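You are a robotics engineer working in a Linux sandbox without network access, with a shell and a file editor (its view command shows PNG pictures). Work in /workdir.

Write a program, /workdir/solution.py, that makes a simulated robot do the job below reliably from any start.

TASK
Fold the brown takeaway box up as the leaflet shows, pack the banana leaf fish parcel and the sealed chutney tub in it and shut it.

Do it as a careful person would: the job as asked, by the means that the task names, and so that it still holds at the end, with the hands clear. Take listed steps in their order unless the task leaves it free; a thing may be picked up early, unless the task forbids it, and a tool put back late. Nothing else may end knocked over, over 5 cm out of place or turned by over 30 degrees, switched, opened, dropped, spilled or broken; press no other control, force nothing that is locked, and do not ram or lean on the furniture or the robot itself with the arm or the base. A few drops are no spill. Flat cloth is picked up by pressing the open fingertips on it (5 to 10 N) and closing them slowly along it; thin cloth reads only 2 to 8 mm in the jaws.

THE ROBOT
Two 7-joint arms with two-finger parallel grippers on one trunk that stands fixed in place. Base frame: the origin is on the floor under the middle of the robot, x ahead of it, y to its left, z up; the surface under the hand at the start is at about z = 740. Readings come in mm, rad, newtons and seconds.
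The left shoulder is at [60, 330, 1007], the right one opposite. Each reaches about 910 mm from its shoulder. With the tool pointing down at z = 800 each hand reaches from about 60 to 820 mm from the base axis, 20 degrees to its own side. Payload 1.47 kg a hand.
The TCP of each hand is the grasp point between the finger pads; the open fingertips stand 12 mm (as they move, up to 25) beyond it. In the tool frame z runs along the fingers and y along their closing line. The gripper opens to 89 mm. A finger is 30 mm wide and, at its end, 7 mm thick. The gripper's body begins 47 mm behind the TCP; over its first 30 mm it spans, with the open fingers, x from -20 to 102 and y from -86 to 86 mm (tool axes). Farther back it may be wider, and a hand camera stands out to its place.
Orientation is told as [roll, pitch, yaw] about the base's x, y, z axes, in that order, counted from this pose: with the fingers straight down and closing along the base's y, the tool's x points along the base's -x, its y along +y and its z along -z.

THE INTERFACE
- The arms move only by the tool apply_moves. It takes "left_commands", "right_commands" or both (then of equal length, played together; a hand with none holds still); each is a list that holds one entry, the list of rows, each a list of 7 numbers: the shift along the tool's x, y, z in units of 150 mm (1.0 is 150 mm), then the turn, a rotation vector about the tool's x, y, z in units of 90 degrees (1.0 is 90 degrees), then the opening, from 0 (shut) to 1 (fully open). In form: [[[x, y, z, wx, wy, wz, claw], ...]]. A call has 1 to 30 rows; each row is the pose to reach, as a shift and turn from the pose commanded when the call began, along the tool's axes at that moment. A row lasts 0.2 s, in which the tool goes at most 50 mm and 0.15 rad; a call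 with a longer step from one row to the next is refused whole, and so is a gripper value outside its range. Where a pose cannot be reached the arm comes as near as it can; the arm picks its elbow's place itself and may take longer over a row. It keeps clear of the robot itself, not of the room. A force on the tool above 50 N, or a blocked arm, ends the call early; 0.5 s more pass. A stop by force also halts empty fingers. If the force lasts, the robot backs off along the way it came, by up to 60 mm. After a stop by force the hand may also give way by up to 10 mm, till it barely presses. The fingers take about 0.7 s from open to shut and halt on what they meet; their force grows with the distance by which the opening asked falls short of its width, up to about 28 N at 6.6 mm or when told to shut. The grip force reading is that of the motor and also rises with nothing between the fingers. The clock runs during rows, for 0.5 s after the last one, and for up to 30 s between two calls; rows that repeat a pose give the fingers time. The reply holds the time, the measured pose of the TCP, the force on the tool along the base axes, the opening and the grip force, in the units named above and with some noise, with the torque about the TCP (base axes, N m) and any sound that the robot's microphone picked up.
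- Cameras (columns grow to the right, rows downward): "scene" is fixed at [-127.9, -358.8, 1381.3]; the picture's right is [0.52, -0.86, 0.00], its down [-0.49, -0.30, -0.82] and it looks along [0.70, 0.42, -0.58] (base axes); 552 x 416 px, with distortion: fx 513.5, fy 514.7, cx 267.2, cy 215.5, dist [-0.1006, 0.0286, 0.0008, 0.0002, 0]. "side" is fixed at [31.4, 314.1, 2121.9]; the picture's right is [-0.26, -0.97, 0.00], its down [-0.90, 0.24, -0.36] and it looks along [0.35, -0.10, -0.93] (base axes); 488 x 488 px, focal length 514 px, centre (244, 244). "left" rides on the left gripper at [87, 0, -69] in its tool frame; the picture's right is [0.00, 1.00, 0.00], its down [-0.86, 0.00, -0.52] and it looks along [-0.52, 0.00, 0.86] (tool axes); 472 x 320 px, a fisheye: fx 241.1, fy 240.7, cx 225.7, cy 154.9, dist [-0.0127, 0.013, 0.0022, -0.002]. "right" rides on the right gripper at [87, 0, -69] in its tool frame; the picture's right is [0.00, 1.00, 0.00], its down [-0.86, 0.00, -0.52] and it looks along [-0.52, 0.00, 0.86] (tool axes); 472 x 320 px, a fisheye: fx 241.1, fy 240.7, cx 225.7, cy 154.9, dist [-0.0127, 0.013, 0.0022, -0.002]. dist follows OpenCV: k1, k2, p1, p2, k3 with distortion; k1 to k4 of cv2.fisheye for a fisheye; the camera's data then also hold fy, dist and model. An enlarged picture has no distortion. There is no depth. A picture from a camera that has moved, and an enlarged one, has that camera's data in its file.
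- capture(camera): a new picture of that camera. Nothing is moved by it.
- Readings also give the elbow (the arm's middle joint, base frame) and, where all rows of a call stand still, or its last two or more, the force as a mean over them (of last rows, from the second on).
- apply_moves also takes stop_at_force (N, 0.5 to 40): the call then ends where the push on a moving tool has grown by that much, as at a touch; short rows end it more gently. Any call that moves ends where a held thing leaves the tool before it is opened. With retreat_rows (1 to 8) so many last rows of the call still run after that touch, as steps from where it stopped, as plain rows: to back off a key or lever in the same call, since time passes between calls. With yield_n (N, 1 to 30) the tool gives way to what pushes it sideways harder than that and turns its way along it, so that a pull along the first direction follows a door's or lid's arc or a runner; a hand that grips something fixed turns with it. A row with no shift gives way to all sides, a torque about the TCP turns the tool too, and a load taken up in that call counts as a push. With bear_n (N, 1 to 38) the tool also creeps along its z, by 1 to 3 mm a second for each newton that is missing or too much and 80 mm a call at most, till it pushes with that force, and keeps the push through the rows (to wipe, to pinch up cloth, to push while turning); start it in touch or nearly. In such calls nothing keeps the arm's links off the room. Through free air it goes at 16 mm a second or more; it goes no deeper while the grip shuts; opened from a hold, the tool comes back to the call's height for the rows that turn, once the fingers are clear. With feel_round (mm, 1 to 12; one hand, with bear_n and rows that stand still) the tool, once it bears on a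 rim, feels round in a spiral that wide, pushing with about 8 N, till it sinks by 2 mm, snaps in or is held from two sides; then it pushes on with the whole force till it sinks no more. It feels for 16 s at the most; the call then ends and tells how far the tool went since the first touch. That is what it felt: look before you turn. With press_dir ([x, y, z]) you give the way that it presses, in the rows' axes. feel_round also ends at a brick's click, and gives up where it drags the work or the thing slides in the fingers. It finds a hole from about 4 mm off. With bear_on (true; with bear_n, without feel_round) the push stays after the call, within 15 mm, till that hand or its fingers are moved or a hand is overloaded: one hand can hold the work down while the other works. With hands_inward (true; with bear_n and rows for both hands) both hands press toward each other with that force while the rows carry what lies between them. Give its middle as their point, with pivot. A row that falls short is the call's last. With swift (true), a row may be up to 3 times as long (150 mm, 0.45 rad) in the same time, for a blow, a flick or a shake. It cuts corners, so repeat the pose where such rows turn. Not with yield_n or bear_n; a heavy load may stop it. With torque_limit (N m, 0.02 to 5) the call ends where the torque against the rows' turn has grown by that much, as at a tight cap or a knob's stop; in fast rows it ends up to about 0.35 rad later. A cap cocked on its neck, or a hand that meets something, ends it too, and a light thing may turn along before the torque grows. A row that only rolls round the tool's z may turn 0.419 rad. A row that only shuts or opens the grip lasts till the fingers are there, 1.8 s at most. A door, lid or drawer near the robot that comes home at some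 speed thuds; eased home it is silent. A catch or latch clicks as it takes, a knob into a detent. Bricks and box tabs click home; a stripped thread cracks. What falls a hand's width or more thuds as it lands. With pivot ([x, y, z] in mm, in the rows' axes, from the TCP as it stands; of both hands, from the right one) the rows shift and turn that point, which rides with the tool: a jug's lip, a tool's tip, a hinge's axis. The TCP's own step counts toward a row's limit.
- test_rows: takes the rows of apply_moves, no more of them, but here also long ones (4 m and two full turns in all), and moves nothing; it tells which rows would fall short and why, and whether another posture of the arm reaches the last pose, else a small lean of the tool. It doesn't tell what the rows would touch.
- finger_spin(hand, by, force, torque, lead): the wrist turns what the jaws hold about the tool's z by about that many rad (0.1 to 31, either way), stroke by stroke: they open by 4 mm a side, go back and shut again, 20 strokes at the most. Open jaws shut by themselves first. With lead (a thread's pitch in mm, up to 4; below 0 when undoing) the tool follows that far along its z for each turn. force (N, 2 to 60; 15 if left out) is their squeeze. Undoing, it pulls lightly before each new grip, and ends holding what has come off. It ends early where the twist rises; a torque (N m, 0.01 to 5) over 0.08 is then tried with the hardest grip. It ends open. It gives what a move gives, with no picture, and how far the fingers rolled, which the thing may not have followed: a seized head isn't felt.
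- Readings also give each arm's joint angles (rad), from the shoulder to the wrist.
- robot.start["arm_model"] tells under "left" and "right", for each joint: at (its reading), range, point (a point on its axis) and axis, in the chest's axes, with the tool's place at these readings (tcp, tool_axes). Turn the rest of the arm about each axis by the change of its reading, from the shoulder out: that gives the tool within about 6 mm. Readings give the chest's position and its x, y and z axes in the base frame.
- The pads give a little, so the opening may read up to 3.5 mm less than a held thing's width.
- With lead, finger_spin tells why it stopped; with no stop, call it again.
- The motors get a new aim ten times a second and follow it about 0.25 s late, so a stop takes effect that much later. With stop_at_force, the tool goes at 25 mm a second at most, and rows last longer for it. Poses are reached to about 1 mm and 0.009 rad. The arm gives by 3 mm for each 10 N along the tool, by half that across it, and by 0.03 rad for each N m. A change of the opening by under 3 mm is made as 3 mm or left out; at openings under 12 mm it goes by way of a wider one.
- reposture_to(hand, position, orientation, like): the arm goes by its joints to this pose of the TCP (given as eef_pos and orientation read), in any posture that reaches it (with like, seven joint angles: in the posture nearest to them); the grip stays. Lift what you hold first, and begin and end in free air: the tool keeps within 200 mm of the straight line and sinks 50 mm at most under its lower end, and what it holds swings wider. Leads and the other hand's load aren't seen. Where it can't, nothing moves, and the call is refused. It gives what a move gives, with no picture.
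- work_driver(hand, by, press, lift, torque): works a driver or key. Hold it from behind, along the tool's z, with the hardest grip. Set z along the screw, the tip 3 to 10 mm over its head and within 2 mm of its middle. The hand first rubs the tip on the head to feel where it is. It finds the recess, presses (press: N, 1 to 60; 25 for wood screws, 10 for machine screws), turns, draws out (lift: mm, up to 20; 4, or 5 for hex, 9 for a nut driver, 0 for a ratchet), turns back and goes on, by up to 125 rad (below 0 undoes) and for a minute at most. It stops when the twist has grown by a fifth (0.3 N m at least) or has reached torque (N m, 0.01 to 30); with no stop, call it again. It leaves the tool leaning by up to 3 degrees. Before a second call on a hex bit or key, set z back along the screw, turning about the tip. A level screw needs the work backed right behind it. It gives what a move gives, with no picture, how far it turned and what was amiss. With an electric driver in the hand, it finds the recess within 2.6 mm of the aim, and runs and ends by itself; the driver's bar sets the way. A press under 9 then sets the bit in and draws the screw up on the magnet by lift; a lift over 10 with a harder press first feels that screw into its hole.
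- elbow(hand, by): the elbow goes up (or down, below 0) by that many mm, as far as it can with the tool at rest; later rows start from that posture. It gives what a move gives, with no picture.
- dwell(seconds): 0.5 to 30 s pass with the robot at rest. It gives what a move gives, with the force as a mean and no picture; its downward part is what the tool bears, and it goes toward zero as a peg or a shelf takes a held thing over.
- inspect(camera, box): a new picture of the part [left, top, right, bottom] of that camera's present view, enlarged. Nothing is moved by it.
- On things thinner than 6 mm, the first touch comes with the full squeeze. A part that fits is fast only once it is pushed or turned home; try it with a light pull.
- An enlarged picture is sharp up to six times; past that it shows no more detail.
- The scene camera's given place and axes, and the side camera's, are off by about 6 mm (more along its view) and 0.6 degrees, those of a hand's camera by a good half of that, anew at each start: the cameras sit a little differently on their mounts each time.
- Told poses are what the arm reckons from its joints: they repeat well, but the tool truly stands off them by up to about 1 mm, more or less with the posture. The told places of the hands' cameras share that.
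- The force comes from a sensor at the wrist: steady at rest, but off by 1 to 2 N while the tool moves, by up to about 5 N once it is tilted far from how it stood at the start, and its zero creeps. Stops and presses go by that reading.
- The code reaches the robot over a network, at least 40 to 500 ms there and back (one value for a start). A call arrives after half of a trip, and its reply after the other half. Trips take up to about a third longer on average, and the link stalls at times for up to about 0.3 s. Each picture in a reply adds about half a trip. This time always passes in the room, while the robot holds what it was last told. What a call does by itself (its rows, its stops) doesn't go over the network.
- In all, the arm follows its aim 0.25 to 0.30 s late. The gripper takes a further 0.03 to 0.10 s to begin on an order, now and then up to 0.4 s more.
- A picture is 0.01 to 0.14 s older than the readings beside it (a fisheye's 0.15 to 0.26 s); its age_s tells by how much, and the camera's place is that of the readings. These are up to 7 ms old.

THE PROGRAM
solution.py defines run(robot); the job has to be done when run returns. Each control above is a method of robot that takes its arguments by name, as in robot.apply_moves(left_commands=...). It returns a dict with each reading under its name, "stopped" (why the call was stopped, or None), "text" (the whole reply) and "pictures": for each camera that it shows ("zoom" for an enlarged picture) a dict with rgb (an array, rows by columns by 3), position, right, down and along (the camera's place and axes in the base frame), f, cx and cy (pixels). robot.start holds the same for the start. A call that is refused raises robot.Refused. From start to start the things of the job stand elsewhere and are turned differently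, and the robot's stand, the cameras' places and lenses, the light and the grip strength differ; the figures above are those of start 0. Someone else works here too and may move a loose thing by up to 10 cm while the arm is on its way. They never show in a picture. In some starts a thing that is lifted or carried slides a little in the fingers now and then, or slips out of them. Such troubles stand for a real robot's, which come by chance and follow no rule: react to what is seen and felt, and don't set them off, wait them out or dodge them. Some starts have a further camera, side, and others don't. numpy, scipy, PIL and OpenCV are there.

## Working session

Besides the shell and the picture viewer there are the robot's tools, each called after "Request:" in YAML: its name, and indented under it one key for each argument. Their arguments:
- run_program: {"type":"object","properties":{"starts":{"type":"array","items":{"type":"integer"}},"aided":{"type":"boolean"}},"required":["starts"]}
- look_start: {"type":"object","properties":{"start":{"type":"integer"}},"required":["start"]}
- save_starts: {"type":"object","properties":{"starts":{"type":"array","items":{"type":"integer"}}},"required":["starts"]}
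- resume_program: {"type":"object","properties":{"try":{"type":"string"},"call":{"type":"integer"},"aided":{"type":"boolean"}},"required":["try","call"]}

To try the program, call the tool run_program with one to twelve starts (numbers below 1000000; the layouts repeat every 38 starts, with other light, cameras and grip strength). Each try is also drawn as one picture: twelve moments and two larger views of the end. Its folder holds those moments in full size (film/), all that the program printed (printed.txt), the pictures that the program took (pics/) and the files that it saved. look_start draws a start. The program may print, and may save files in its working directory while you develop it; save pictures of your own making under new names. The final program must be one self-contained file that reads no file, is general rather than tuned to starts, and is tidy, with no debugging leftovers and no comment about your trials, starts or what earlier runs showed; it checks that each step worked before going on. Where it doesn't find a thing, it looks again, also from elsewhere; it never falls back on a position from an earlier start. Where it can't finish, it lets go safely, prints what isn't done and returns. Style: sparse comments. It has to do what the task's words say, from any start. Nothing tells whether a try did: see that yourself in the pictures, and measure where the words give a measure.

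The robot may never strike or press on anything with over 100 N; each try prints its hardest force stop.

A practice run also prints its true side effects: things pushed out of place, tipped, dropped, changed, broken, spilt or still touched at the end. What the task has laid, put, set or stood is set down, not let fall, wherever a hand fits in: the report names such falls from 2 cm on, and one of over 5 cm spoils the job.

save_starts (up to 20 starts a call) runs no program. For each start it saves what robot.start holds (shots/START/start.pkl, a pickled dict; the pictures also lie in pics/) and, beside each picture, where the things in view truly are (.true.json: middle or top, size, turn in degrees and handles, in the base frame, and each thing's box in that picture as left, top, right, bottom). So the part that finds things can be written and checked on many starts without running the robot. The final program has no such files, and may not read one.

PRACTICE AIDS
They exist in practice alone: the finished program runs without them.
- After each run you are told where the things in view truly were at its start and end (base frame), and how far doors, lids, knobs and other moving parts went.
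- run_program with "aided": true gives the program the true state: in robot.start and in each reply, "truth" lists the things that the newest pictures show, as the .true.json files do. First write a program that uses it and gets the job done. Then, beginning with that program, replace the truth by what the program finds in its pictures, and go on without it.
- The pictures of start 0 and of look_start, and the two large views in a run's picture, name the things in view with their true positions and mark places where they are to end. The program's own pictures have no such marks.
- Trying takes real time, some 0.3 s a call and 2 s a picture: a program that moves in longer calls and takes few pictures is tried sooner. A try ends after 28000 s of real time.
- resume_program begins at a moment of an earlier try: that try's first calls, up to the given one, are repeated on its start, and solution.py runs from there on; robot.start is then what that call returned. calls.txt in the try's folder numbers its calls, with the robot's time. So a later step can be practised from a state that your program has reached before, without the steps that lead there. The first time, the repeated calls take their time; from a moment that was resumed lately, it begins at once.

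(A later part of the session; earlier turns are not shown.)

View /tmp/a.png

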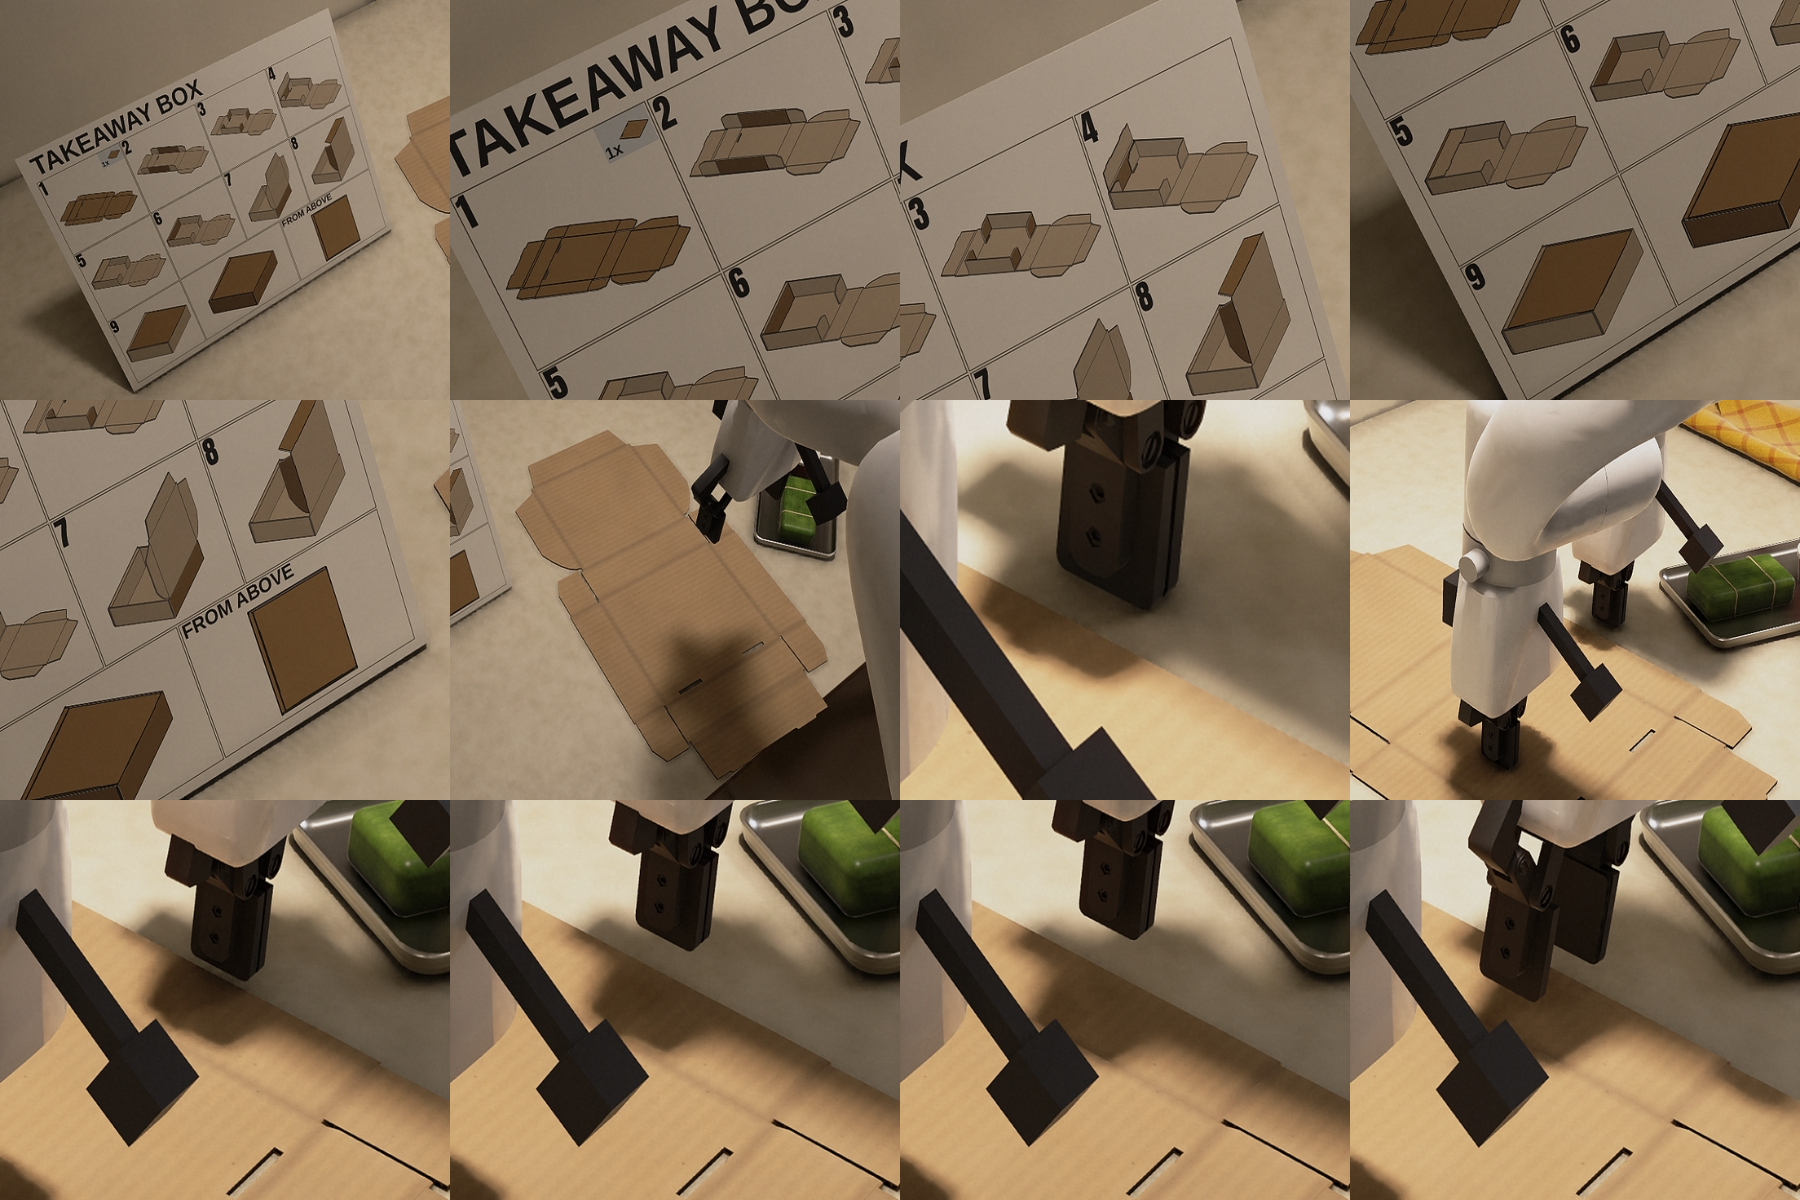

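```bash
cd /workdir; src/mk.sh; awk 'length>100' solution.py; python3 -m py_compile solution.py && cp solution.py /tmp/solution_069.py; cp -r src /tmp/src_069; cat src/mk.sh
```

```text
#!/bin/bash
cd /workdir/src; ./build.sh core.py vision.py room.py plan.py steps.py main.py "$@"; cd /tmp; python3 -c "exec(open('/workdir/solution.py').read())"
```

Request:
run_program:
  starts: [1984,1985,1986,1987,1988,1989,1990,1991,1992,1993,1998,2012]

```text
start 1984: the program ran to its end; ended at 970 s after 338 calls; force stops 0; side effects: none; picture: runs/069_start1984/film.png
truly, at the start (base frame, mm): brown takeaway box middle [470.0, 100.0, 741.0], turned -83.0 degrees; banana leaf fish parcel middle [434.0, -153.0, 758.0], turned 65.0 degrees; brown takeaway box inside top [472.0, 100.0, 743.0], turned -83.0 degrees; sealed chutney tub middle [521.0, -193.0, 760.0], turned 65.0 degrees; small steel tray middle [466.0, -168.0, 746.0], turned 65.0 degrees; brown takeaway box left side middle [456.0, 224.0, 741.0], turned to 0.0 degrees (shut 90.0, open 0.0); brown takeaway box left front ear middle [344.0, 210.0, 741.0], turned to -0.0 degrees (shut 90.0, open 0.0); yellow napkin middle [611.0, -409.0, 746.0], its own corners [[537.0, -408.0, 741.0], [434.0, -504.0, 742.0], [621.0, -347.0, 742.0], [805.0, -343.0, 749.0]], 54% lying open; brown takeaway box front wall middle [359.0, 87.0, 741.0], turned to -0.0 degrees (shut 90.0, open 0.0); brown takeaway box wall top middle [331.0, 84.0, 741.0], turned to -0.0 degrees (shut 90.0, open 0.0); brown takeaway box left back ear middle [566.0, 236.0, 741.0], turned to 0.0 degrees (shut 90.0, open 0.0); brown takeaway box inner wall middle [303.0, 81.0, 741.0], turned to -0.0 degrees (shut 90.0, open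 0.0); brown takeaway box back wall middle [581.0, 113.0, 741.0], turned to -0.0 degrees (shut 90.0, open 0.0); brown takeaway box right side middle [485.0, -23.0, 741.0], turned to 0.0 degrees (shut 90.0, open 0.0); brown takeaway box right front ear middle [373.0, -36.0, 741.0], turned to -0.0 degrees (shut 90.0, open 0.0); brown takeaway box right back ear middle [595.0, -10.0, 741.0], turned to 0.0 degrees (shut 90.0, open 0.0)
truly, at the end (base frame, mm): brown takeaway box middle [403.0, 60.0, 741.0], turned -82.0 degrees; banana leaf fish parcel middle [405.0, 96.0, 757.0], turned 98.0 degrees; brown takeaway box inside top [405.0, 60.0, 743.0], turned -82.0 degrees; sealed chutney tub middle [415.0, 14.0, 759.0], turned 65.0 degrees; brown takeaway box left side middle [389.0, 158.0, 767.0], turned to 89.5 degrees (shut 90.0, open 0.0); brown takeaway box left lid wing middle [394.0, 154.0, 771.0], turned to 89.7 degrees (shut 90.0, open 0.0); brown takeaway box left front ear middle [311.0, 117.0, 767.0], turned to 89.6 degrees (shut 90.0, open 0.0); brown takeaway box left back ear middle [476.0, 142.0, 767.0], turned to 89.4 degrees (shut 90.0, open 0.0); brown takeaway box wall top middle [321.0, 47.0, 792.0], turned to 86.9 degrees (shut 90.0, open 0.0); small steel tray middle [466.0, -168.0, 746.0], turned 65.0 degrees
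truly, parts that move: brown takeaway box left side turns from 90 (shut) to 0 (open) degrees: 0 at the start, 0 to 146.6 on the way, 89.5 at the end; brown takeaway box left front ear turns from 90 (shut) to 0 (open) degrees: -0 at the start, -27.9 to 142.8 on the way, 89.6 at the end; brown takeaway box front wall turns from 90 (shut) to 0 (open) degrees: -0 at the start, -0 to 90.8 on the way, 89.4 at the end; brown takeaway box wall top turns from 90 (shut) to 0 (open) degrees: -0 at the start, -0.6 to 98.4 on the way, 86.9 at the end; brown takeaway box left back ear turns from 90 (shut) to 0 (open) degrees: 0 at the start, -27.9 to 146.1 on the way, 89.4 at the end; brown takeaway box inner wall turns from 90 (shut) to 0 (open) degrees: -0 at the start, -0.3 to 108.7 on the way, 92.3 at the end; brown takeaway box back wall turns from 90 (shut) to 0 (open) degrees: -0 at the start, -1.2 to 90.5 on the way, 87.5 at the end; brown takeaway box right side turns from 90 (shut) to 0 (open) degrees: 0 at the start, 0 to 146.6 on the way, 89.5 at the end
front roll: the wall slipped off

start 1985: the program ran to its end; ended at 923 s after 323 calls; force stops 0; side effects: none; picture: runs/069_start1985/film.png
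truly, at the start (base frame, mm): brown takeaway box middle [529.0, 219.0, 741.0], turned -124.0 degrees; banana leaf fish parcel middle [551.0, -130.0, 758.0], turned 92.0 degrees; brown takeaway box inside top [531.0, 218.0, 743.0], turned -124.0 degrees; sealed chutney tub middle [646.0, -126.0, 760.0], turned 92.0 degrees; brown takeaway box front wall middle [436.0, 281.0, 741.0], turned to -0.0 degrees (shut 90.0, open 0.0); brown takeaway box wall top middle [413.0, 297.0, 741.0], turned to -0.0 degrees (shut 90.0, open 0.0); brown takeaway box right front ear middle [367.0, 178.0, 741.0], turned to -0.0 degrees (shut 90.0, open 0.0); brown takeaway box inner wall middle [389.0, 312.0, 741.0], turned to -0.0 degrees (shut 90.0, open 0.0); brown takeaway box right side middle [461.0, 116.0, 741.0], turned to 0.0 degrees (shut 90.0, open 0.0); brown takeaway box left front ear middle [504.0, 385.0, 741.0], turned to -0.0 degrees (shut 90.0, open 0.0); small steel tray middle [587.0, -129.0, 746.0], turned 92.0 degrees; brown takeaway box left side middle [598.0, 323.0, 741.0], turned to 0.0 degrees (shut 90.0, open 0.0); brown takeaway box back wall middle [623.0, 157.0, 741.0], turned to -0.0 degrees (shut 90.0, open 0.0); brown takeaway box right back ear middle [554.0, 54.0, 741.0], turned to 0.0 degrees (shut 90.0, open 0.0); brown takeaway box left back ear middle [691.0, 261.0, 741.0], turned to 0.0 degrees (shut 90.0, open 0.0); brown takeaway box right lid wing middle [651.0, 2.0, 741.0], turned to 0.0 degrees (shut 90.0, open 0.0)
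truly, at the end (base frame, mm): brown takeaway box middle [404.0, 83.0, 741.0], turned -78.0 degrees; banana leaf fish parcel middle [402.0, 119.0, 757.0], turned 102.0 degrees; brown takeaway box inside top [406.0, 83.0, 743.0], turned -78.0 degrees; sealed chutney tub middle [419.0, 38.0, 759.0], turned 93.0 degrees; brown takeaway box left lid wing middle [388.0, 176.0, 772.0], turned to 90.0 degrees (shut 90.0, open 0.0); brown takeaway box left side middle [383.0, 179.0, 767.0], turned to 89.7 degrees (shut 90.0, open 0.0); brown takeaway box left front ear middle [308.0, 133.0, 767.0], turned to 89.6 degrees (shut 90.0, open 0.0); brown takeaway box left back ear middle [471.0, 170.0, 767.0], turned to 89.4 degrees (shut 90.0, open 0.0); brown takeaway box wall top middle [323.0, 65.0, 792.0], turned to 86.2 degrees (shut 90.0, open 0.0); brown takeaway box lid middle [411.0, 84.0, 792.0], turned to 92.4 degrees (shut 90.0, open 0.0); brown takeaway box lid flap middle [331.0, 67.0, 771.0], turned to 87.2 degrees (shut 90.0, open 0.0); brown takeaway box inner wall middle [326.0, 66.0, 767.0], turned to 93.0 degrees (shut 90.0, open 0.0); brown takeaway box front wall middle [320.0, 64.0, 767.0], turned to 89.4 degrees (shut 90.0, open 0.0)
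truly, parts that move: brown takeaway box front wall turns from 90 (shut) to 0 (open) degrees: -0 at the start, -0 to 90.6 on the way, 89.4 at the end; brown takeaway box wall top turns from 90 (shut) to 0 (open) degrees: -0 at the start, -0 to 98.4 on the way, 86.2 at the end; brown takeaway box right front ear turns from 90 (shut) to 0 (open) degrees: -0 at the start, -27.9 to 143.2 on the way, 89.6 at the end; brown takeaway box inner wall turns from 90 (shut) to 0 (open) degrees: -0 at the start, -0 to 110.5 on the way, 93 at the end; brown takeaway box right side turns from 90 (shut) to 0 (open) degrees: 0 at the start, 0 to 146.6 on the way, 89.7 at the end; brown takeaway box left front ear turns from 90 (shut) to 0 (open) degrees: -0 at the start, -27.9 to 146.4 on the way, 89.6 at the end; brown takeaway box left side turns from 90 (shut) to 0 (open) degrees: 0 at the start, 0 to 146.6 on the way, 89.7 at the end; brown takeaway box back wall turns from 90 (shut) to 0 (open) degrees: -0 at the start, -1.1 to 90.5 on the way, 87.5 at the end

start 1986: the program ran to its end; ended at 885 s after 331 calls; force stops 0; side effects: none; picture: runs/069_start1986/film.png
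truly, at the start (base frame, mm): brown takeaway box middle [454.0, 45.0, 741.0], turned -92.0 degrees; banana leaf fish parcel middle [356.0, -236.0, 758.0], turned 108.0 degrees; brown takeaway box inside top [456.0, 45.0, 743.0], turned -92.0 degrees; sealed chutney tub middle [447.0, -207.0, 760.0], turned 108.0 degrees; brown takeaway box left side middle [458.0, 169.0, 741.0], turned to 0.0 degrees (shut 90.0, open 0.0); small steel tray middle [390.0, -225.0, 746.0], turned 108.0 degrees; brown takeaway box left front ear middle [346.0, 172.0, 741.0], turned to -0.0 degrees (shut 90.0, open 0.0); brown takeaway box front wall middle [342.0, 48.0, 741.0], turned to -0.0 degrees (shut 90.0, open 0.0); brown takeaway box left back ear middle [569.0, 165.0, 741.0], turned to 0.0 degrees (shut 90.0, open 0.0); brown takeaway box back wall middle [566.0, 41.0, 741.0], turned to -0.0 degrees (shut 90.0, open 0.0); brown takeaway box wall top middle [314.0, 49.0, 741.0], turned to -0.0 degrees (shut 90.0, open 0.0); brown takeaway box inner wall middle [286.0, 50.0, 741.0], turned to -0.0 degrees (shut 90.0, open 0.0); brown takeaway box right side middle [450.0, -79.0, 741.0], turned to 0.0 degrees (shut 90.0, open 0.0); brown takeaway box right front ear middle [337.0, -75.0, 741.0], turned to -0.0 degrees (shut 90.0, open 0.0); brown takeaway box right back ear middle [561.0, -83.0, 741.0], turned to 0.0 degrees (shut 90.0, open 0.0); brown takeaway box left lid wing middle [679.0, 151.0, 741.0], turned to 0.0 degrees (shut 90.0, open 0.0)
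truly, at the end (base frame, mm): brown takeaway box middle [403.0, 52.0, 741.0], turned -82.0 degrees; brown takeaway box inside top [404.0, 53.0, 743.0], turned -82.0 degrees; sealed chutney tub middle [415.0, 4.0, 759.0], turned 107.0 degrees; small steel tray middle [390.0, -225.0, 746.0], turned 108.0 degrees; brown takeaway box left side middle [388.0, 151.0, 767.0], turned to 89.3 degrees (shut 90.0, open 0.0); brown takeaway box left lid wing middle [393.0, 146.0, 772.0], turned to 90.3 degrees (shut 90.0, open 0.0); brown takeaway box left front ear middle [310.0, 110.0, 767.0], turned to 89.6 degrees (shut 90.0, open 0.0); brown takeaway box left back ear middle [475.0, 135.0, 767.0], turned to 89.5 degrees (shut 90.0, open 0.0)
truly, parts that move: brown takeaway box left side turns from 90 (shut) to 0 (open) degrees: 0 at the start, 0 to 145.6 on the way, 89.3 at the end; brown takeaway box left front ear turns from 90 (shut) to 0 (open) degrees: -0 at the start, -26.3 to 147.5 on the way, 89.6 at the end; brown takeaway box front wall turns from 90 (shut) to 0 (open) degrees: -0 at the start, -0 to 90.7 on the way, 89.4 at the end; brown takeaway box left back ear turns from 90 (shut) to 0 (open) degrees: 0 at the start, -26.3 to 145.1 on the way, 89.5 at the end; brown takeaway box back wall turns from 90 (shut) to 0 (open) degrees: -0 at the start, -1.1 to 90.5 on the way, 87.5 at the end; brown takeaway box wall top turns from 90 (shut) to 0 (open) degrees: -0 at the start, -0 to 98.4 on the way, 86.5 at the end; brown takeaway box inner wall turns from 90 (shut) to 0 (open) degrees: -0 at the start, -0 to 109.9 on the way, 92.7 at the end; brown takeaway box right side turns from 90 (shut) to 0 (open) degrees: 0 at the start, 0 to 145.7 on the way,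 89.3 at the end

start 1987: the program ran to its end; ended at 929 s after 323 calls; force stops 0; side effects: none; picture: runs/069_start1987/film.png
truly, at the start (base frame, mm): brown takeaway box middle [502.0, 128.0, 741.0], turned -74.0 degrees; banana leaf fish parcel middle [554.0, -200.0, 758.0], turned 179.0 degrees; brown takeaway box inside top [503.0, 128.0, 743.0], turned -74.0 degrees; sealed chutney tub middle [556.0, -104.0, 760.0], turned 179.0 degrees; brown takeaway box left front ear middle [359.0, 216.0, 741.0], turned to -0.0 degrees (shut 90.0, open 0.0); brown takeaway box left side middle [467.0, 247.0, 741.0], turned to 0.0 degrees (shut 90.0, open 0.0); brown takeaway box front wall middle [394.0, 97.0, 741.0], turned to -0.0 degrees (shut 90.0, open 0.0); brown takeaway box wall top middle [367.0, 89.0, 741.0], turned to -0.0 degrees (shut 90.0, open 0.0); brown takeaway box inner wall middle [340.0, 81.0, 741.0], turned to -0.0 degrees (shut 90.0, open 0.0); brown takeaway box left back ear middle [574.0, 278.0, 741.0], turned to 0.0 degrees (shut 90.0, open 0.0); small steel tray middle [555.0, -164.0, 746.0], turned 179.0 degrees; brown takeaway box back wall middle [609.0, 159.0, 741.0], turned to -0.0 degrees (shut 90.0, open 0.0); brown takeaway box right front ear middle [428.0, -23.0, 741.0], turned to -0.0 degrees (shut 90.0, open 0.0); brown takeaway box right side middle [536.0, 8.0, 741.0], turned to 0.0 degrees (shut 90.0, open 0.0); brown takeaway box right back ear middle [643.0, 39.0, 741.0], turned to 0.0 degrees (shut 90.0, open 0.0); brown takeaway box left lid wing middle [683.0, 299.0, 741.0], turned to 0.0 degrees (shut 90.0, open 0.0)
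truly, at the end (base frame, mm): brown takeaway box middle [403.0, 72.0, 741.0], turned -82.0 degrees; banana leaf fish parcel middle [399.0, 107.0, 757.0], turned -82.0 degrees; brown takeaway box inside top [405.0, 72.0, 743.0], turned -82.0 degrees; sealed chutney tub middle [414.0, 28.0, 759.0], turned 179.0 degrees; brown takeaway box left lid wing middle [394.0, 166.0, 772.0], turned to 90.2 degrees (shut 90.0, open 0.0); brown takeaway box left side middle [389.0, 170.0, 767.0], turned to 89.3 degrees (shut 90.0, open 0.0); brown takeaway box left front ear middle [311.0, 129.0, 767.0], turned to 89.6 degrees (shut 90.0, open 0.0); brown takeaway box left back ear middle [476.0, 154.0, 767.0], turned to 89.4 degrees (shut 90.0, open 0.0); brown takeaway box wall top middle [321.0, 60.0, 792.0], turned to 85.7 degrees (shut 90.0, open 0.0); brown takeaway box lid middle [410.0, 73.0, 791.0], turned to 92.5 degrees (shut 90.0, open 0.0)
truly, parts that move: brown takeaway box left front ear turns from 90 (shut) to 0 (open) degrees: -0 at the start, -26.5 to 148.4 on the way, 89.6 at the end; brown takeaway box left side turns from 90 (shut) to 0 (open) degrees: 0 at the start, 0 to 145.7 on the way, 89.3 at the end; brown takeaway box front wall turns from 90 (shut) to 0 (open) degrees: -0 at the start, -0 to 90.7 on the way, 89.4 at the end; brown takeaway box wall top turns from 90 (shut) to 0 (open) degrees: -0 at the start, -0 to 98.4 on the way, 85.7 at the end; brown takeaway box inner wall turns from 90 (shut) to 0 (open) degrees: -0 at the start, -0 to 110.3 on the way, 93.4 at the end; brown takeaway box left back ear turns from 90 (shut) to 0 (open) degrees: 0 at the start, -26.4 to 142.6 on the way, 89.4 at the end; brown takeaway box back wall turns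 from 90 (shut) to 0 (open) degrees: -0 at the start, -0.5 to 90.5 on the way, 87.5 at the end; brown takeaway box right front ear turns from 90 (shut) to 0 (open) degrees: -0 at the start, -24.6 to 146.6 on the way, 89.6 at the end

start 1988: the program ran to its end; ended at 841 s after 315 calls; force stops 0; side effects: none; picture: runs/069_start1988/film.png
truly, at the start (base frame, mm): brown takeaway box middle [499.0, 127.0, 741.0], turned -100.0 degrees; banana leaf fish parcel middle [597.0, -154.0, 758.0], turned 7.0 degrees; brown takeaway box inside top [501.0, 126.0, 743.0], turned -100.0 degrees; sealed chutney tub middle [609.0, -250.0, 760.0], turned 7.0 degrees; brown takeaway box front wall middle [389.0, 146.0, 741.0], turned to -0.0 degrees (shut 90.0, open 0.0); brown takeaway box wall top middle [361.0, 151.0, 741.0], turned to -0.0 degrees (shut 90.0, open 0.0); brown takeaway box inner wall middle [334.0, 155.0, 741.0], turned to -0.0 degrees (shut 90.0, open 0.0); brown takeaway box left front ear middle [410.0, 268.0, 741.0], turned to -0.0 degrees (shut 90.0, open 0.0); brown takeaway box left side middle [521.0, 249.0, 741.0], turned to 0.0 degrees (shut 90.0, open 0.0); brown takeaway box right side middle [478.0, 4.0, 741.0], turned to 0.0 degrees (shut 90.0, open 0.0); small steel tray middle [602.0, -190.0, 746.0], turned 7.0 degrees; brown takeaway box right front ear middle [367.0, 24.0, 741.0], turned to -0.0 degrees (shut 90.0, open 0.0); brown takeaway box right back ear middle [588.0, -15.0, 741.0], turned to 0.0 degrees (shut 90.0, open 0.0); brown takeaway box back wall middle [609.0, 107.0, 741.0], turned to -0.0 degrees (shut 90.0, open 0.0); brown takeaway box left back ear middle [630.0, 230.0, 741.0], turned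 to 0.0 degrees (shut 90.0, open 0.0); brown takeaway box right lid wing middle [698.0, -24.0, 741.0], turned to 0.0 degrees (shut 90.0, open 0.0)
truly, at the end (base frame, mm): brown takeaway box middle [403.0, 62.0, 741.0], turned -82.0 degrees; banana leaf fish parcel middle [400.0, 97.0, 757.0], turned 98.0 degrees; brown takeaway box inside top [404.0, 62.0, 743.0], turned -82.0 degrees; sealed chutney tub middle [413.0, 22.0, 759.0], turned 7.0 degrees; brown takeaway box left lid wing middle [393.0, 156.0, 772.0], turned to 90.1 degrees (shut 90.0, open 0.0); brown takeaway box left side middle [388.0, 160.0, 767.0], turned to 89.3 degrees (shut 90.0, open 0.0); brown takeaway box left front ear middle [310.0, 119.0, 767.0], turned to 89.6 degrees (shut 90.0, open 0.0); brown takeaway box left back ear middle [475.0, 144.0, 767.0], turned to 89.5 degrees (shut 90.0, open 0.0); brown takeaway box wall top middle [320.0, 50.0, 792.0], turned to 85.0 degrees (shut 90.0, open 0.0)
truly, parts that move: brown takeaway box front wall turns from 90 (shut) to 0 (open) degrees: -0 at the start, -0 to 90.8 on the way, 89.4 at the end; brown takeaway box wall top turns from 90 (shut) to 0 (open) degrees: -0 at the start, -0 to 98.4 on the way, 85 at the end; brown takeaway box inner wall turns from 90 (shut) to 0 (open) degrees: -0 at the start, -0 to 111 on the way, 94.2 at the end; brown takeaway box left front ear turns from 90 (shut) to 0 (open) degrees: -0 at the start, -23.7 to 146.9 on the way, 89.6 at the end; brown takeaway box left side turns from 90 (shut) to 0 (open) degrees: 0 at the start, 0 to 144.7 on the way, 89.3 at the end; brown takeaway box right side turns from 90 (shut) to 0 (open) degrees: 0 at the start, 0 to 146.5 on the way, 89.3 at the end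; brown takeaway box right front ear turns from 90 (shut) to 0 (open) degrees: -0 at the start, -27.9 to 144.2 on the way, 89.6 at the end; brown takeaway box right back ear turns from 90 (shut) to 0 (open) degrees: 0 at the start, -27.9 to 144.3 on the way, 89.5 at the end

start 1989: the program ran to its end; ended at 912 s after 319 calls; force stops 0; side effects: none; picture: runs/069_start1989/film.png
truly, at the start (base frame, mm): brown takeaway box middle [505.0, 127.0, 741.0], turned -70.0 degrees; banana leaf fish parcel middle [510.0, -112.0, 758.0], turned 88.0 degrees; brown takeaway box inside top [506.0, 127.0, 743.0], turned -70.0 degrees; sealed chutney tub middle [606.0, -116.0, 760.0], turned 88.0 degrees; brown takeaway box left side middle [462.0, 243.0, 741.0], turned to 0.0 degrees (shut 90.0, open 0.0); brown takeaway box left back ear middle [567.0, 281.0, 741.0], turned to 0.0 degrees (shut 90.0, open 0.0); brown takeaway box left front ear middle [357.0, 205.0, 741.0], turned to -0.0 degrees (shut 90.0, open 0.0); brown takeaway box back wall middle [610.0, 165.0, 741.0], turned to -0.0 degrees (shut 90.0, open 0.0); brown takeaway box front wall middle [399.0, 89.0, 741.0], turned to -0.0 degrees (shut 90.0, open 0.0); brown takeaway box wall top middle [373.0, 79.0, 741.0], turned to -0.0 degrees (shut 90.0, open 0.0); brown takeaway box inner wall middle [346.0, 70.0, 741.0], turned to -0.0 degrees (shut 90.0, open 0.0); small steel tray middle [546.0, -114.0, 746.0], turned 88.0 degrees; brown takeaway box left lid wing middle [674.0, 309.0, 741.0], turned to 0.0 degrees (shut 90.0, open 0.0); brown takeaway box right front ear middle [441.0, -28.0, 741.0], turned to -0.0 degrees (shut 90.0, open 0.0); brown takeaway box right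 side middle [547.0, 10.0, 741.0], turned to 0.0 degrees (shut 90.0, open 0.0); brown takeaway box lid middle [710.0, 201.0, 741.0], turned to 0.0 degrees (shut 90.0, open 0.0)
truly, at the end (base frame, mm): brown takeaway box middle [441.0, 69.0, 741.0], turned -74.0 degrees; banana leaf fish parcel middle [434.0, 106.0, 757.0], turned 106.0 degrees; brown takeaway box inside top [443.0, 70.0, 743.0], turned -74.0 degrees; sealed chutney tub middle [458.0, 31.0, 759.0], turned 88.0 degrees; brown takeaway box left lid wing middle [419.0, 161.0, 773.0], turned to 89.8 degrees (shut 90.0, open 0.0); brown takeaway box left side middle [414.0, 164.0, 767.0], turned to 89.4 degrees (shut 90.0, open 0.0); brown takeaway box left front ear middle [342.0, 113.0, 767.0], turned to 89.6 degrees (shut 90.0, open 0.0); brown takeaway box left back ear middle [502.0, 161.0, 767.0], turned to 89.4 degrees (shut 90.0, open 0.0)
truly, parts that move: brown takeaway box left side turns from 90 (shut) to 0 (open) degrees: 0 at the start, 0 to 146.7 on the way, 89.4 at the end; brown takeaway box left back ear turns from 90 (shut) to 0 (open) degrees: 0 at the start, -27.9 to 145.9 on the way, 89.4 at the end; brown takeaway box left front ear turns from 90 (shut) to 0 (open) degrees: -0 at the start, -27.9 to 148.8 on the way, 89.6 at the end; brown takeaway box back wall turns from 90 (shut) to 0 (open) degrees: -0 at the start, -0.5 to 90.5 on the way, 87.4 at the end; brown takeaway box front wall turns from 90 (shut) to 0 (open) degrees: -0 at the start, -0 to 90.6 on the way, 89.4 at the end; brown takeaway box wall top turns from 90 (shut) to 0 (open) degrees: -0 at the start, -0 to 98.4 on the way, 85.6 at the end; brown takeaway box inner wall turns from 90 (shut) to 0 (open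) degrees: -0 at the start, -0 to 109.8 on the way, 93.5 at the end; brown takeaway box left lid wing turns from 90 (shut) to 0 (open) degrees: 0 at the start, 0 to 157.3 on the way, 89.8 at the end

start 1990: the program ran to its end; ended at 860 s after 322 calls; force stops 0; side effects: none; picture: runs/069_start1990/film.png
truly, at the start (base frame, mm): brown takeaway box middle [547.0, 146.0, 741.0], turned -82.0 degrees; banana leaf fish parcel middle [546.0, -148.0, 758.0], turned -21.0 degrees; brown takeaway box inside top [549.0, 147.0, 743.0], turned -82.0 degrees; sealed chutney tub middle [512.0, -238.0, 760.0], turned -21.0 degrees; small steel tray middle [533.0, -182.0, 746.0], turned -21.0 degrees; brown takeaway box right front ear middle [452.0, 8.0, 741.0], turned to -0.0 degrees (shut 90.0, open 0.0); brown takeaway box right side middle [564.0, 23.0, 741.0], turned to 0.0 degrees (shut 90.0, open 0.0); brown takeaway box left front ear middle [419.0, 254.0, 741.0], turned to -0.0 degrees (shut 90.0, open 0.0); brown takeaway box front wall middle [436.0, 131.0, 741.0], turned to -0.0 degrees (shut 90.0, open 0.0); brown takeaway box wall top middle [408.0, 127.0, 741.0], turned to -0.0 degrees (shut 90.0, open 0.0); brown takeaway box inner wall middle [380.0, 124.0, 741.0], turned to -0.0 degrees (shut 90.0, open 0.0); brown takeaway box left side middle [530.0, 269.0, 741.0], turned to 0.0 degrees (shut 90.0, open 0.0); brown takeaway box right back ear middle [674.0, 38.0, 741.0], turned to 0.0 degrees (shut 90.0, open 0.0); brown takeaway box left back ear middle [640.0, 284.0, 741.0], turned to 0.0 degrees (shut 90.0, open 0.0); brown takeaway box back wall middle [658.0, 161.0, 741.0], turned to -0.0 degrees (shut 90.0, open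 0.0)
truly, at the end (base frame, mm): brown takeaway box middle [403.0, 60.0, 741.0], turned -82.0 degrees; banana leaf fish parcel middle [402.0, 99.0, 757.0], turned 99.0 degrees; brown takeaway box inside top [404.0, 61.0, 743.0], turned -82.0 degrees; sealed chutney tub middle [414.0, 17.0, 759.0], turned -20.0 degrees; brown takeaway box left lid wing middle [393.0, 155.0, 772.0], turned to 89.7 degrees (shut 90.0, open 0.0); brown takeaway box left side middle [388.0, 159.0, 767.0], turned to 89.3 degrees (shut 90.0, open 0.0); brown takeaway box left front ear middle [310.0, 117.0, 767.0], turned to 89.6 degrees (shut 90.0, open 0.0); brown takeaway box left back ear middle [475.0, 143.0, 767.0], turned to 89.4 degrees (shut 90.0, open 0.0); brown takeaway box wall top middle [320.0, 48.0, 792.0], turned to 85.3 degrees (shut 90.0, open 0.0)
truly, parts that move: brown takeaway box right front ear turns from 90 (shut) to 0 (open) degrees: -0 at the start, -27.9 to 147.2 on the way, 89.6 at the end; brown takeaway box right side turns from 90 (shut) to 0 (open) degrees: 0 at the start, 0 to 146.5 on the way, 89.5 at the end; brown takeaway box left front ear turns from 90 (shut) to 0 (open) degrees: -0 at the start, -25.4 to 148 on the way, 89.6 at the end; brown takeaway box front wall turns from 90 (shut) to 0 (open) degrees: -0 at the start, -0 to 90.6 on the way, 89.4 at the end; brown takeaway box wall top turns from 90 (shut) to 0 (open) degrees: -0 at the start, -0 to 98.5 on the way, 85.3 at the end; brown takeaway box inner wall turns from 90 (shut) to 0 (open) degrees: -0 at the start, -0 to 110.5 on the way, 93.9 at the end; brown takeaway box left side turns from 90 (shut) to 0 (open) degrees: 0 at the start, 0 to 145.3 on the way, 89.3 at the end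; brown takeaway box right back ear turns from 90 (shut) to 0 (open) degrees: 0 at the start, -27.9 to 143.4 on the way, 89.4 at the end

start 1991: the program ran to its end; ended at 847 s after 325 calls; force stops 0; side effects: none; picture: runs/069_start1991/film.png
truly, at the start (base frame, mm): brown takeaway box middle [458.0, 126.0, 741.0], turned 33.0 degrees; banana leaf fish parcel middle [515.0, -230.0, 758.0], turned 11.0 degrees; brown takeaway box inside top [457.0, 127.0, 743.0], turned 33.0 degrees; sealed chutney tub middle [535.0, -324.0, 760.0], turned 11.0 degrees; small steel tray middle [523.0, -266.0, 746.0], turned 11.0 degrees; brown takeaway box back wall middle [397.0, 220.0, 741.0], turned to -0.0 degrees (shut 90.0, open 0.0); brown takeaway box left side middle [353.0, 59.0, 741.0], turned to 0.0 degrees (shut 90.0, open 0.0); brown takeaway box right side middle [562.0, 193.0, 741.0], turned to -0.0 degrees (shut 90.0, open 0.0); brown takeaway box left back ear middle [293.0, 152.0, 741.0], turned to 0.0 degrees (shut 90.0, open 0.0); brown takeaway box right back ear middle [502.0, 286.0, 741.0], turned to 0.0 degrees (shut 90.0, open 0.0); brown takeaway box left front ear middle [414.0, -36.0, 741.0], turned to -0.0 degrees (shut 90.0, open 0.0); brown takeaway box front wall middle [518.0, 31.0, 741.0], turned to -0.0 degrees (shut 90.0, open 0.0); brown takeaway box wall top middle [533.0, 8.0, 741.0], turned to -0.0 degrees (shut 90.0, open 0.0); brown takeaway box lid middle [340.0, 309.0, 741.0], turned to 0.0 degrees (shut 90.0, open 0.0); brown takeaway box inner wall middle [548.0, -16.0, 741.0], turned to 0.0 degrees (shut 90.0, open 0.0); brown takeaway box right front ear middle [623.0, 98.0, 741.0], turned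 to -0.0 degrees (shut 90.0, open 0.0)
truly, at the end (base frame, mm): brown takeaway box middle [404.0, 63.0, 741.0], turned -82.0 degrees; banana leaf fish parcel middle [406.0, 99.0, 757.0], turned 98.0 degrees; brown takeaway box inside top [406.0, 63.0, 743.0], turned -82.0 degrees; sealed chutney tub middle [414.0, 18.0, 759.0], turned 12.0 degrees; brown takeaway box left lid wing middle [395.0, 157.0, 772.0], turned to 90.2 degrees (shut 90.0, open 0.0); brown takeaway box left side middle [391.0, 161.0, 767.0], turned to 89.6 degrees (shut 90.0, open 0.0); brown takeaway box left front ear middle [312.0, 121.0, 767.0], turned to 89.6 degrees (shut 90.0, open 0.0); small steel tray middle [523.0, -266.0, 746.0], turned 11.0 degrees; brown takeaway box left back ear middle [477.0, 145.0, 767.0], turned to 89.4 degrees (shut 90.0, open 0.0); brown takeaway box wall top middle [321.0, 52.0, 792.0], turned to 86.0 degrees (shut 90.0, open 0.0)
truly, parts that move: brown takeaway box back wall turns from 90 (shut) to 0 (open) degrees: -0 at the start, -0.6 to 90.5 on the way, 87.5 at the end; brown takeaway box left side turns from 90 (shut) to 0 (open) degrees: 0 at the start, 0 to 146.1 on the way, 89.6 at the end; brown takeaway box right side turns from 90 (shut) to 0 (open) degrees: -0 at the start, -0 to 145.2 on the way, 89.4 at the end; brown takeaway box left back ear turns from 90 (shut) to 0 (open) degrees: 0 at the start, -27.6 to 142.9 on the way, 89.4 at the end; brown takeaway box right back ear turns from 90 (shut) to 0 (open) degrees: 0 at the start, -25 to 141.7 on the way, 89.4 at the end; brown takeaway box left front ear turns from 90 (shut) to 0 (open) degrees: -0 at the start, -27.7 to 146 on the way, 89.6 at the end; brown takeaway box front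 wall turns from 90 (shut) to 0 (open) degrees: -0 at the start, -0 to 90.8 on the way, 89.4 at the end; brown takeaway box wall top turns from 90 (shut) to 0 (open) degrees: -0 at the start, -0 to 98.4 on the way, 86 at the end

start 1992: the program ran to its end; ended at 924 s after 321 calls; force stops 0; side effects: none; picture: runs/069_start1992/film.png
truly, at the start (base frame, mm): brown takeaway box middle [446.0, 278.0, 741.0], turned -103.0 degrees; banana leaf fish parcel middle [470.0, -90.0, 758.0], turned -38.0 degrees; brown takeaway box inside top [447.0, 277.0, 743.0], turned -103.0 degrees; sealed chutney tub middle [411.0, -165.0, 760.0], turned -38.0 degrees; small steel tray middle [448.0, -118.0, 746.0], turned -38.0 degrees; brown takeaway box front wall middle [337.0, 304.0, 741.0], turned to -0.0 degrees (shut 90.0, open 0.0); brown takeaway box wall top middle [309.0, 310.0, 741.0], turned to -0.0 degrees (shut 90.0, open 0.0); brown takeaway box right side middle [417.0, 157.0, 741.0], turned to 0.0 degrees (shut 90.0, open 0.0); brown takeaway box right front ear middle [307.0, 183.0, 741.0], turned to -0.0 degrees (shut 90.0, open 0.0); brown takeaway box inner wall middle [282.0, 317.0, 741.0], turned to -0.0 degrees (shut 90.0, open 0.0); brown takeaway box left side middle [474.0, 398.0, 741.0], turned to 0.0 degrees (shut 90.0, open 0.0); brown takeaway box back wall middle [554.0, 252.0, 741.0], turned to -0.0 degrees (shut 90.0, open 0.0); brown takeaway box left front ear middle [365.0, 424.0, 741.0], turned to -0.0 degrees (shut 90.0, open 0.0); brown takeaway box right back ear middle [525.0, 131.0, 741.0], turned to 0.0 degrees (shut 90.0, open 0.0); brown takeaway box left back ear middle [583.0, 372.0, 741.0],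 turned to 0.0 degrees (shut 90.0, open 0.0); yellow napkin middle [661.0, -359.0, 746.0], its own corners [[587.0, -358.0, 741.0], [484.0, -454.0, 742.0], [671.0, -297.0, 742.0], [855.0, -293.0, 749.0]], 54% lying open
truly, at the end (base frame, mm): brown takeaway box middle [393.0, 102.0, 741.0], turned -78.0 degrees; banana leaf fish parcel middle [391.0, 138.0, 757.0], turned -78.0 degrees; brown takeaway box inside top [395.0, 103.0, 743.0], turned -78.0 degrees; sealed chutney tub middle [408.0, 56.0, 759.0], turned -38.0 degrees; brown takeaway box left lid wing middle [377.0, 195.0, 771.0], turned to 90.1 degrees (shut 90.0, open 0.0); brown takeaway box left side middle [372.0, 199.0, 767.0], turned to 89.7 degrees (shut 90.0, open 0.0); brown takeaway box left front ear middle [297.0, 153.0, 767.0], turned to 89.6 degrees (shut 90.0, open 0.0); brown takeaway box left back ear middle [460.0, 189.0, 767.0], turned to 89.4 degrees (shut 90.0, open 0.0); brown takeaway box wall top middle [312.0, 85.0, 792.0], turned to 85.6 degrees (shut 90.0, open 0.0); brown takeaway box lid middle [400.0, 104.0, 790.0], turned to 93.3 degrees (shut 90.0, open 0.0); brown takeaway box lid flap middle [320.0, 86.0, 769.0], turned to 86.5 degrees (shut 90.0, open 0.0); brown takeaway box inner wall middle [315.0, 85.0, 767.0], turned to 93.5 degrees (shut 90.0, open 0.0); brown takeaway box front wall middle [308.0, 84.0, 767.0], turned to 89.4 degrees (shut 90.0, open 0.0)
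truly, parts that move: brown takeaway box front wall turns from 90 (shut) to 0 (open) degrees: -0 at the start, -0 to 90.6 on the way, 89.4 at the end; brown takeaway box wall top turns from 90 (shut) to 0 (open) degrees: -0 at the start, -0 to 98.4 on the way, 85.6 at the end; brown takeaway box right side turns from 90 (shut) to 0 (open) degrees: 0 at the start, 0 to 146.7 on the way, 89.7 at the end; brown takeaway box right front ear turns from 90 (shut) to 0 (open) degrees: -0 at the start, -27.9 to 146.1 on the way, 89.6 at the end; brown takeaway box inner wall turns from 90 (shut) to 0 (open) degrees: -0 at the start, -0 to 110 on the way, 93.5 at the end; brown takeaway box left side turns from 90 (shut) to 0 (open) degrees: 0 at the start, 0 to 145.7 on the way, 89.7 at the end; brown takeaway box back wall turns from 90 (shut) to 0 (open) degrees: -0 at the start, -0.1 to 90.5 on the way, 87.5 at the end; brown takeaway box left front ear turns from 90 (shut) to 0 (open) degrees: -0 at the start, -26.5 to 146.5 on the way, 89.6 at the end

start 1993: the program ran to its end; ended at 866 s after 318 calls; force stops 0; side effects: none; picture: runs/069_start1993/film.png
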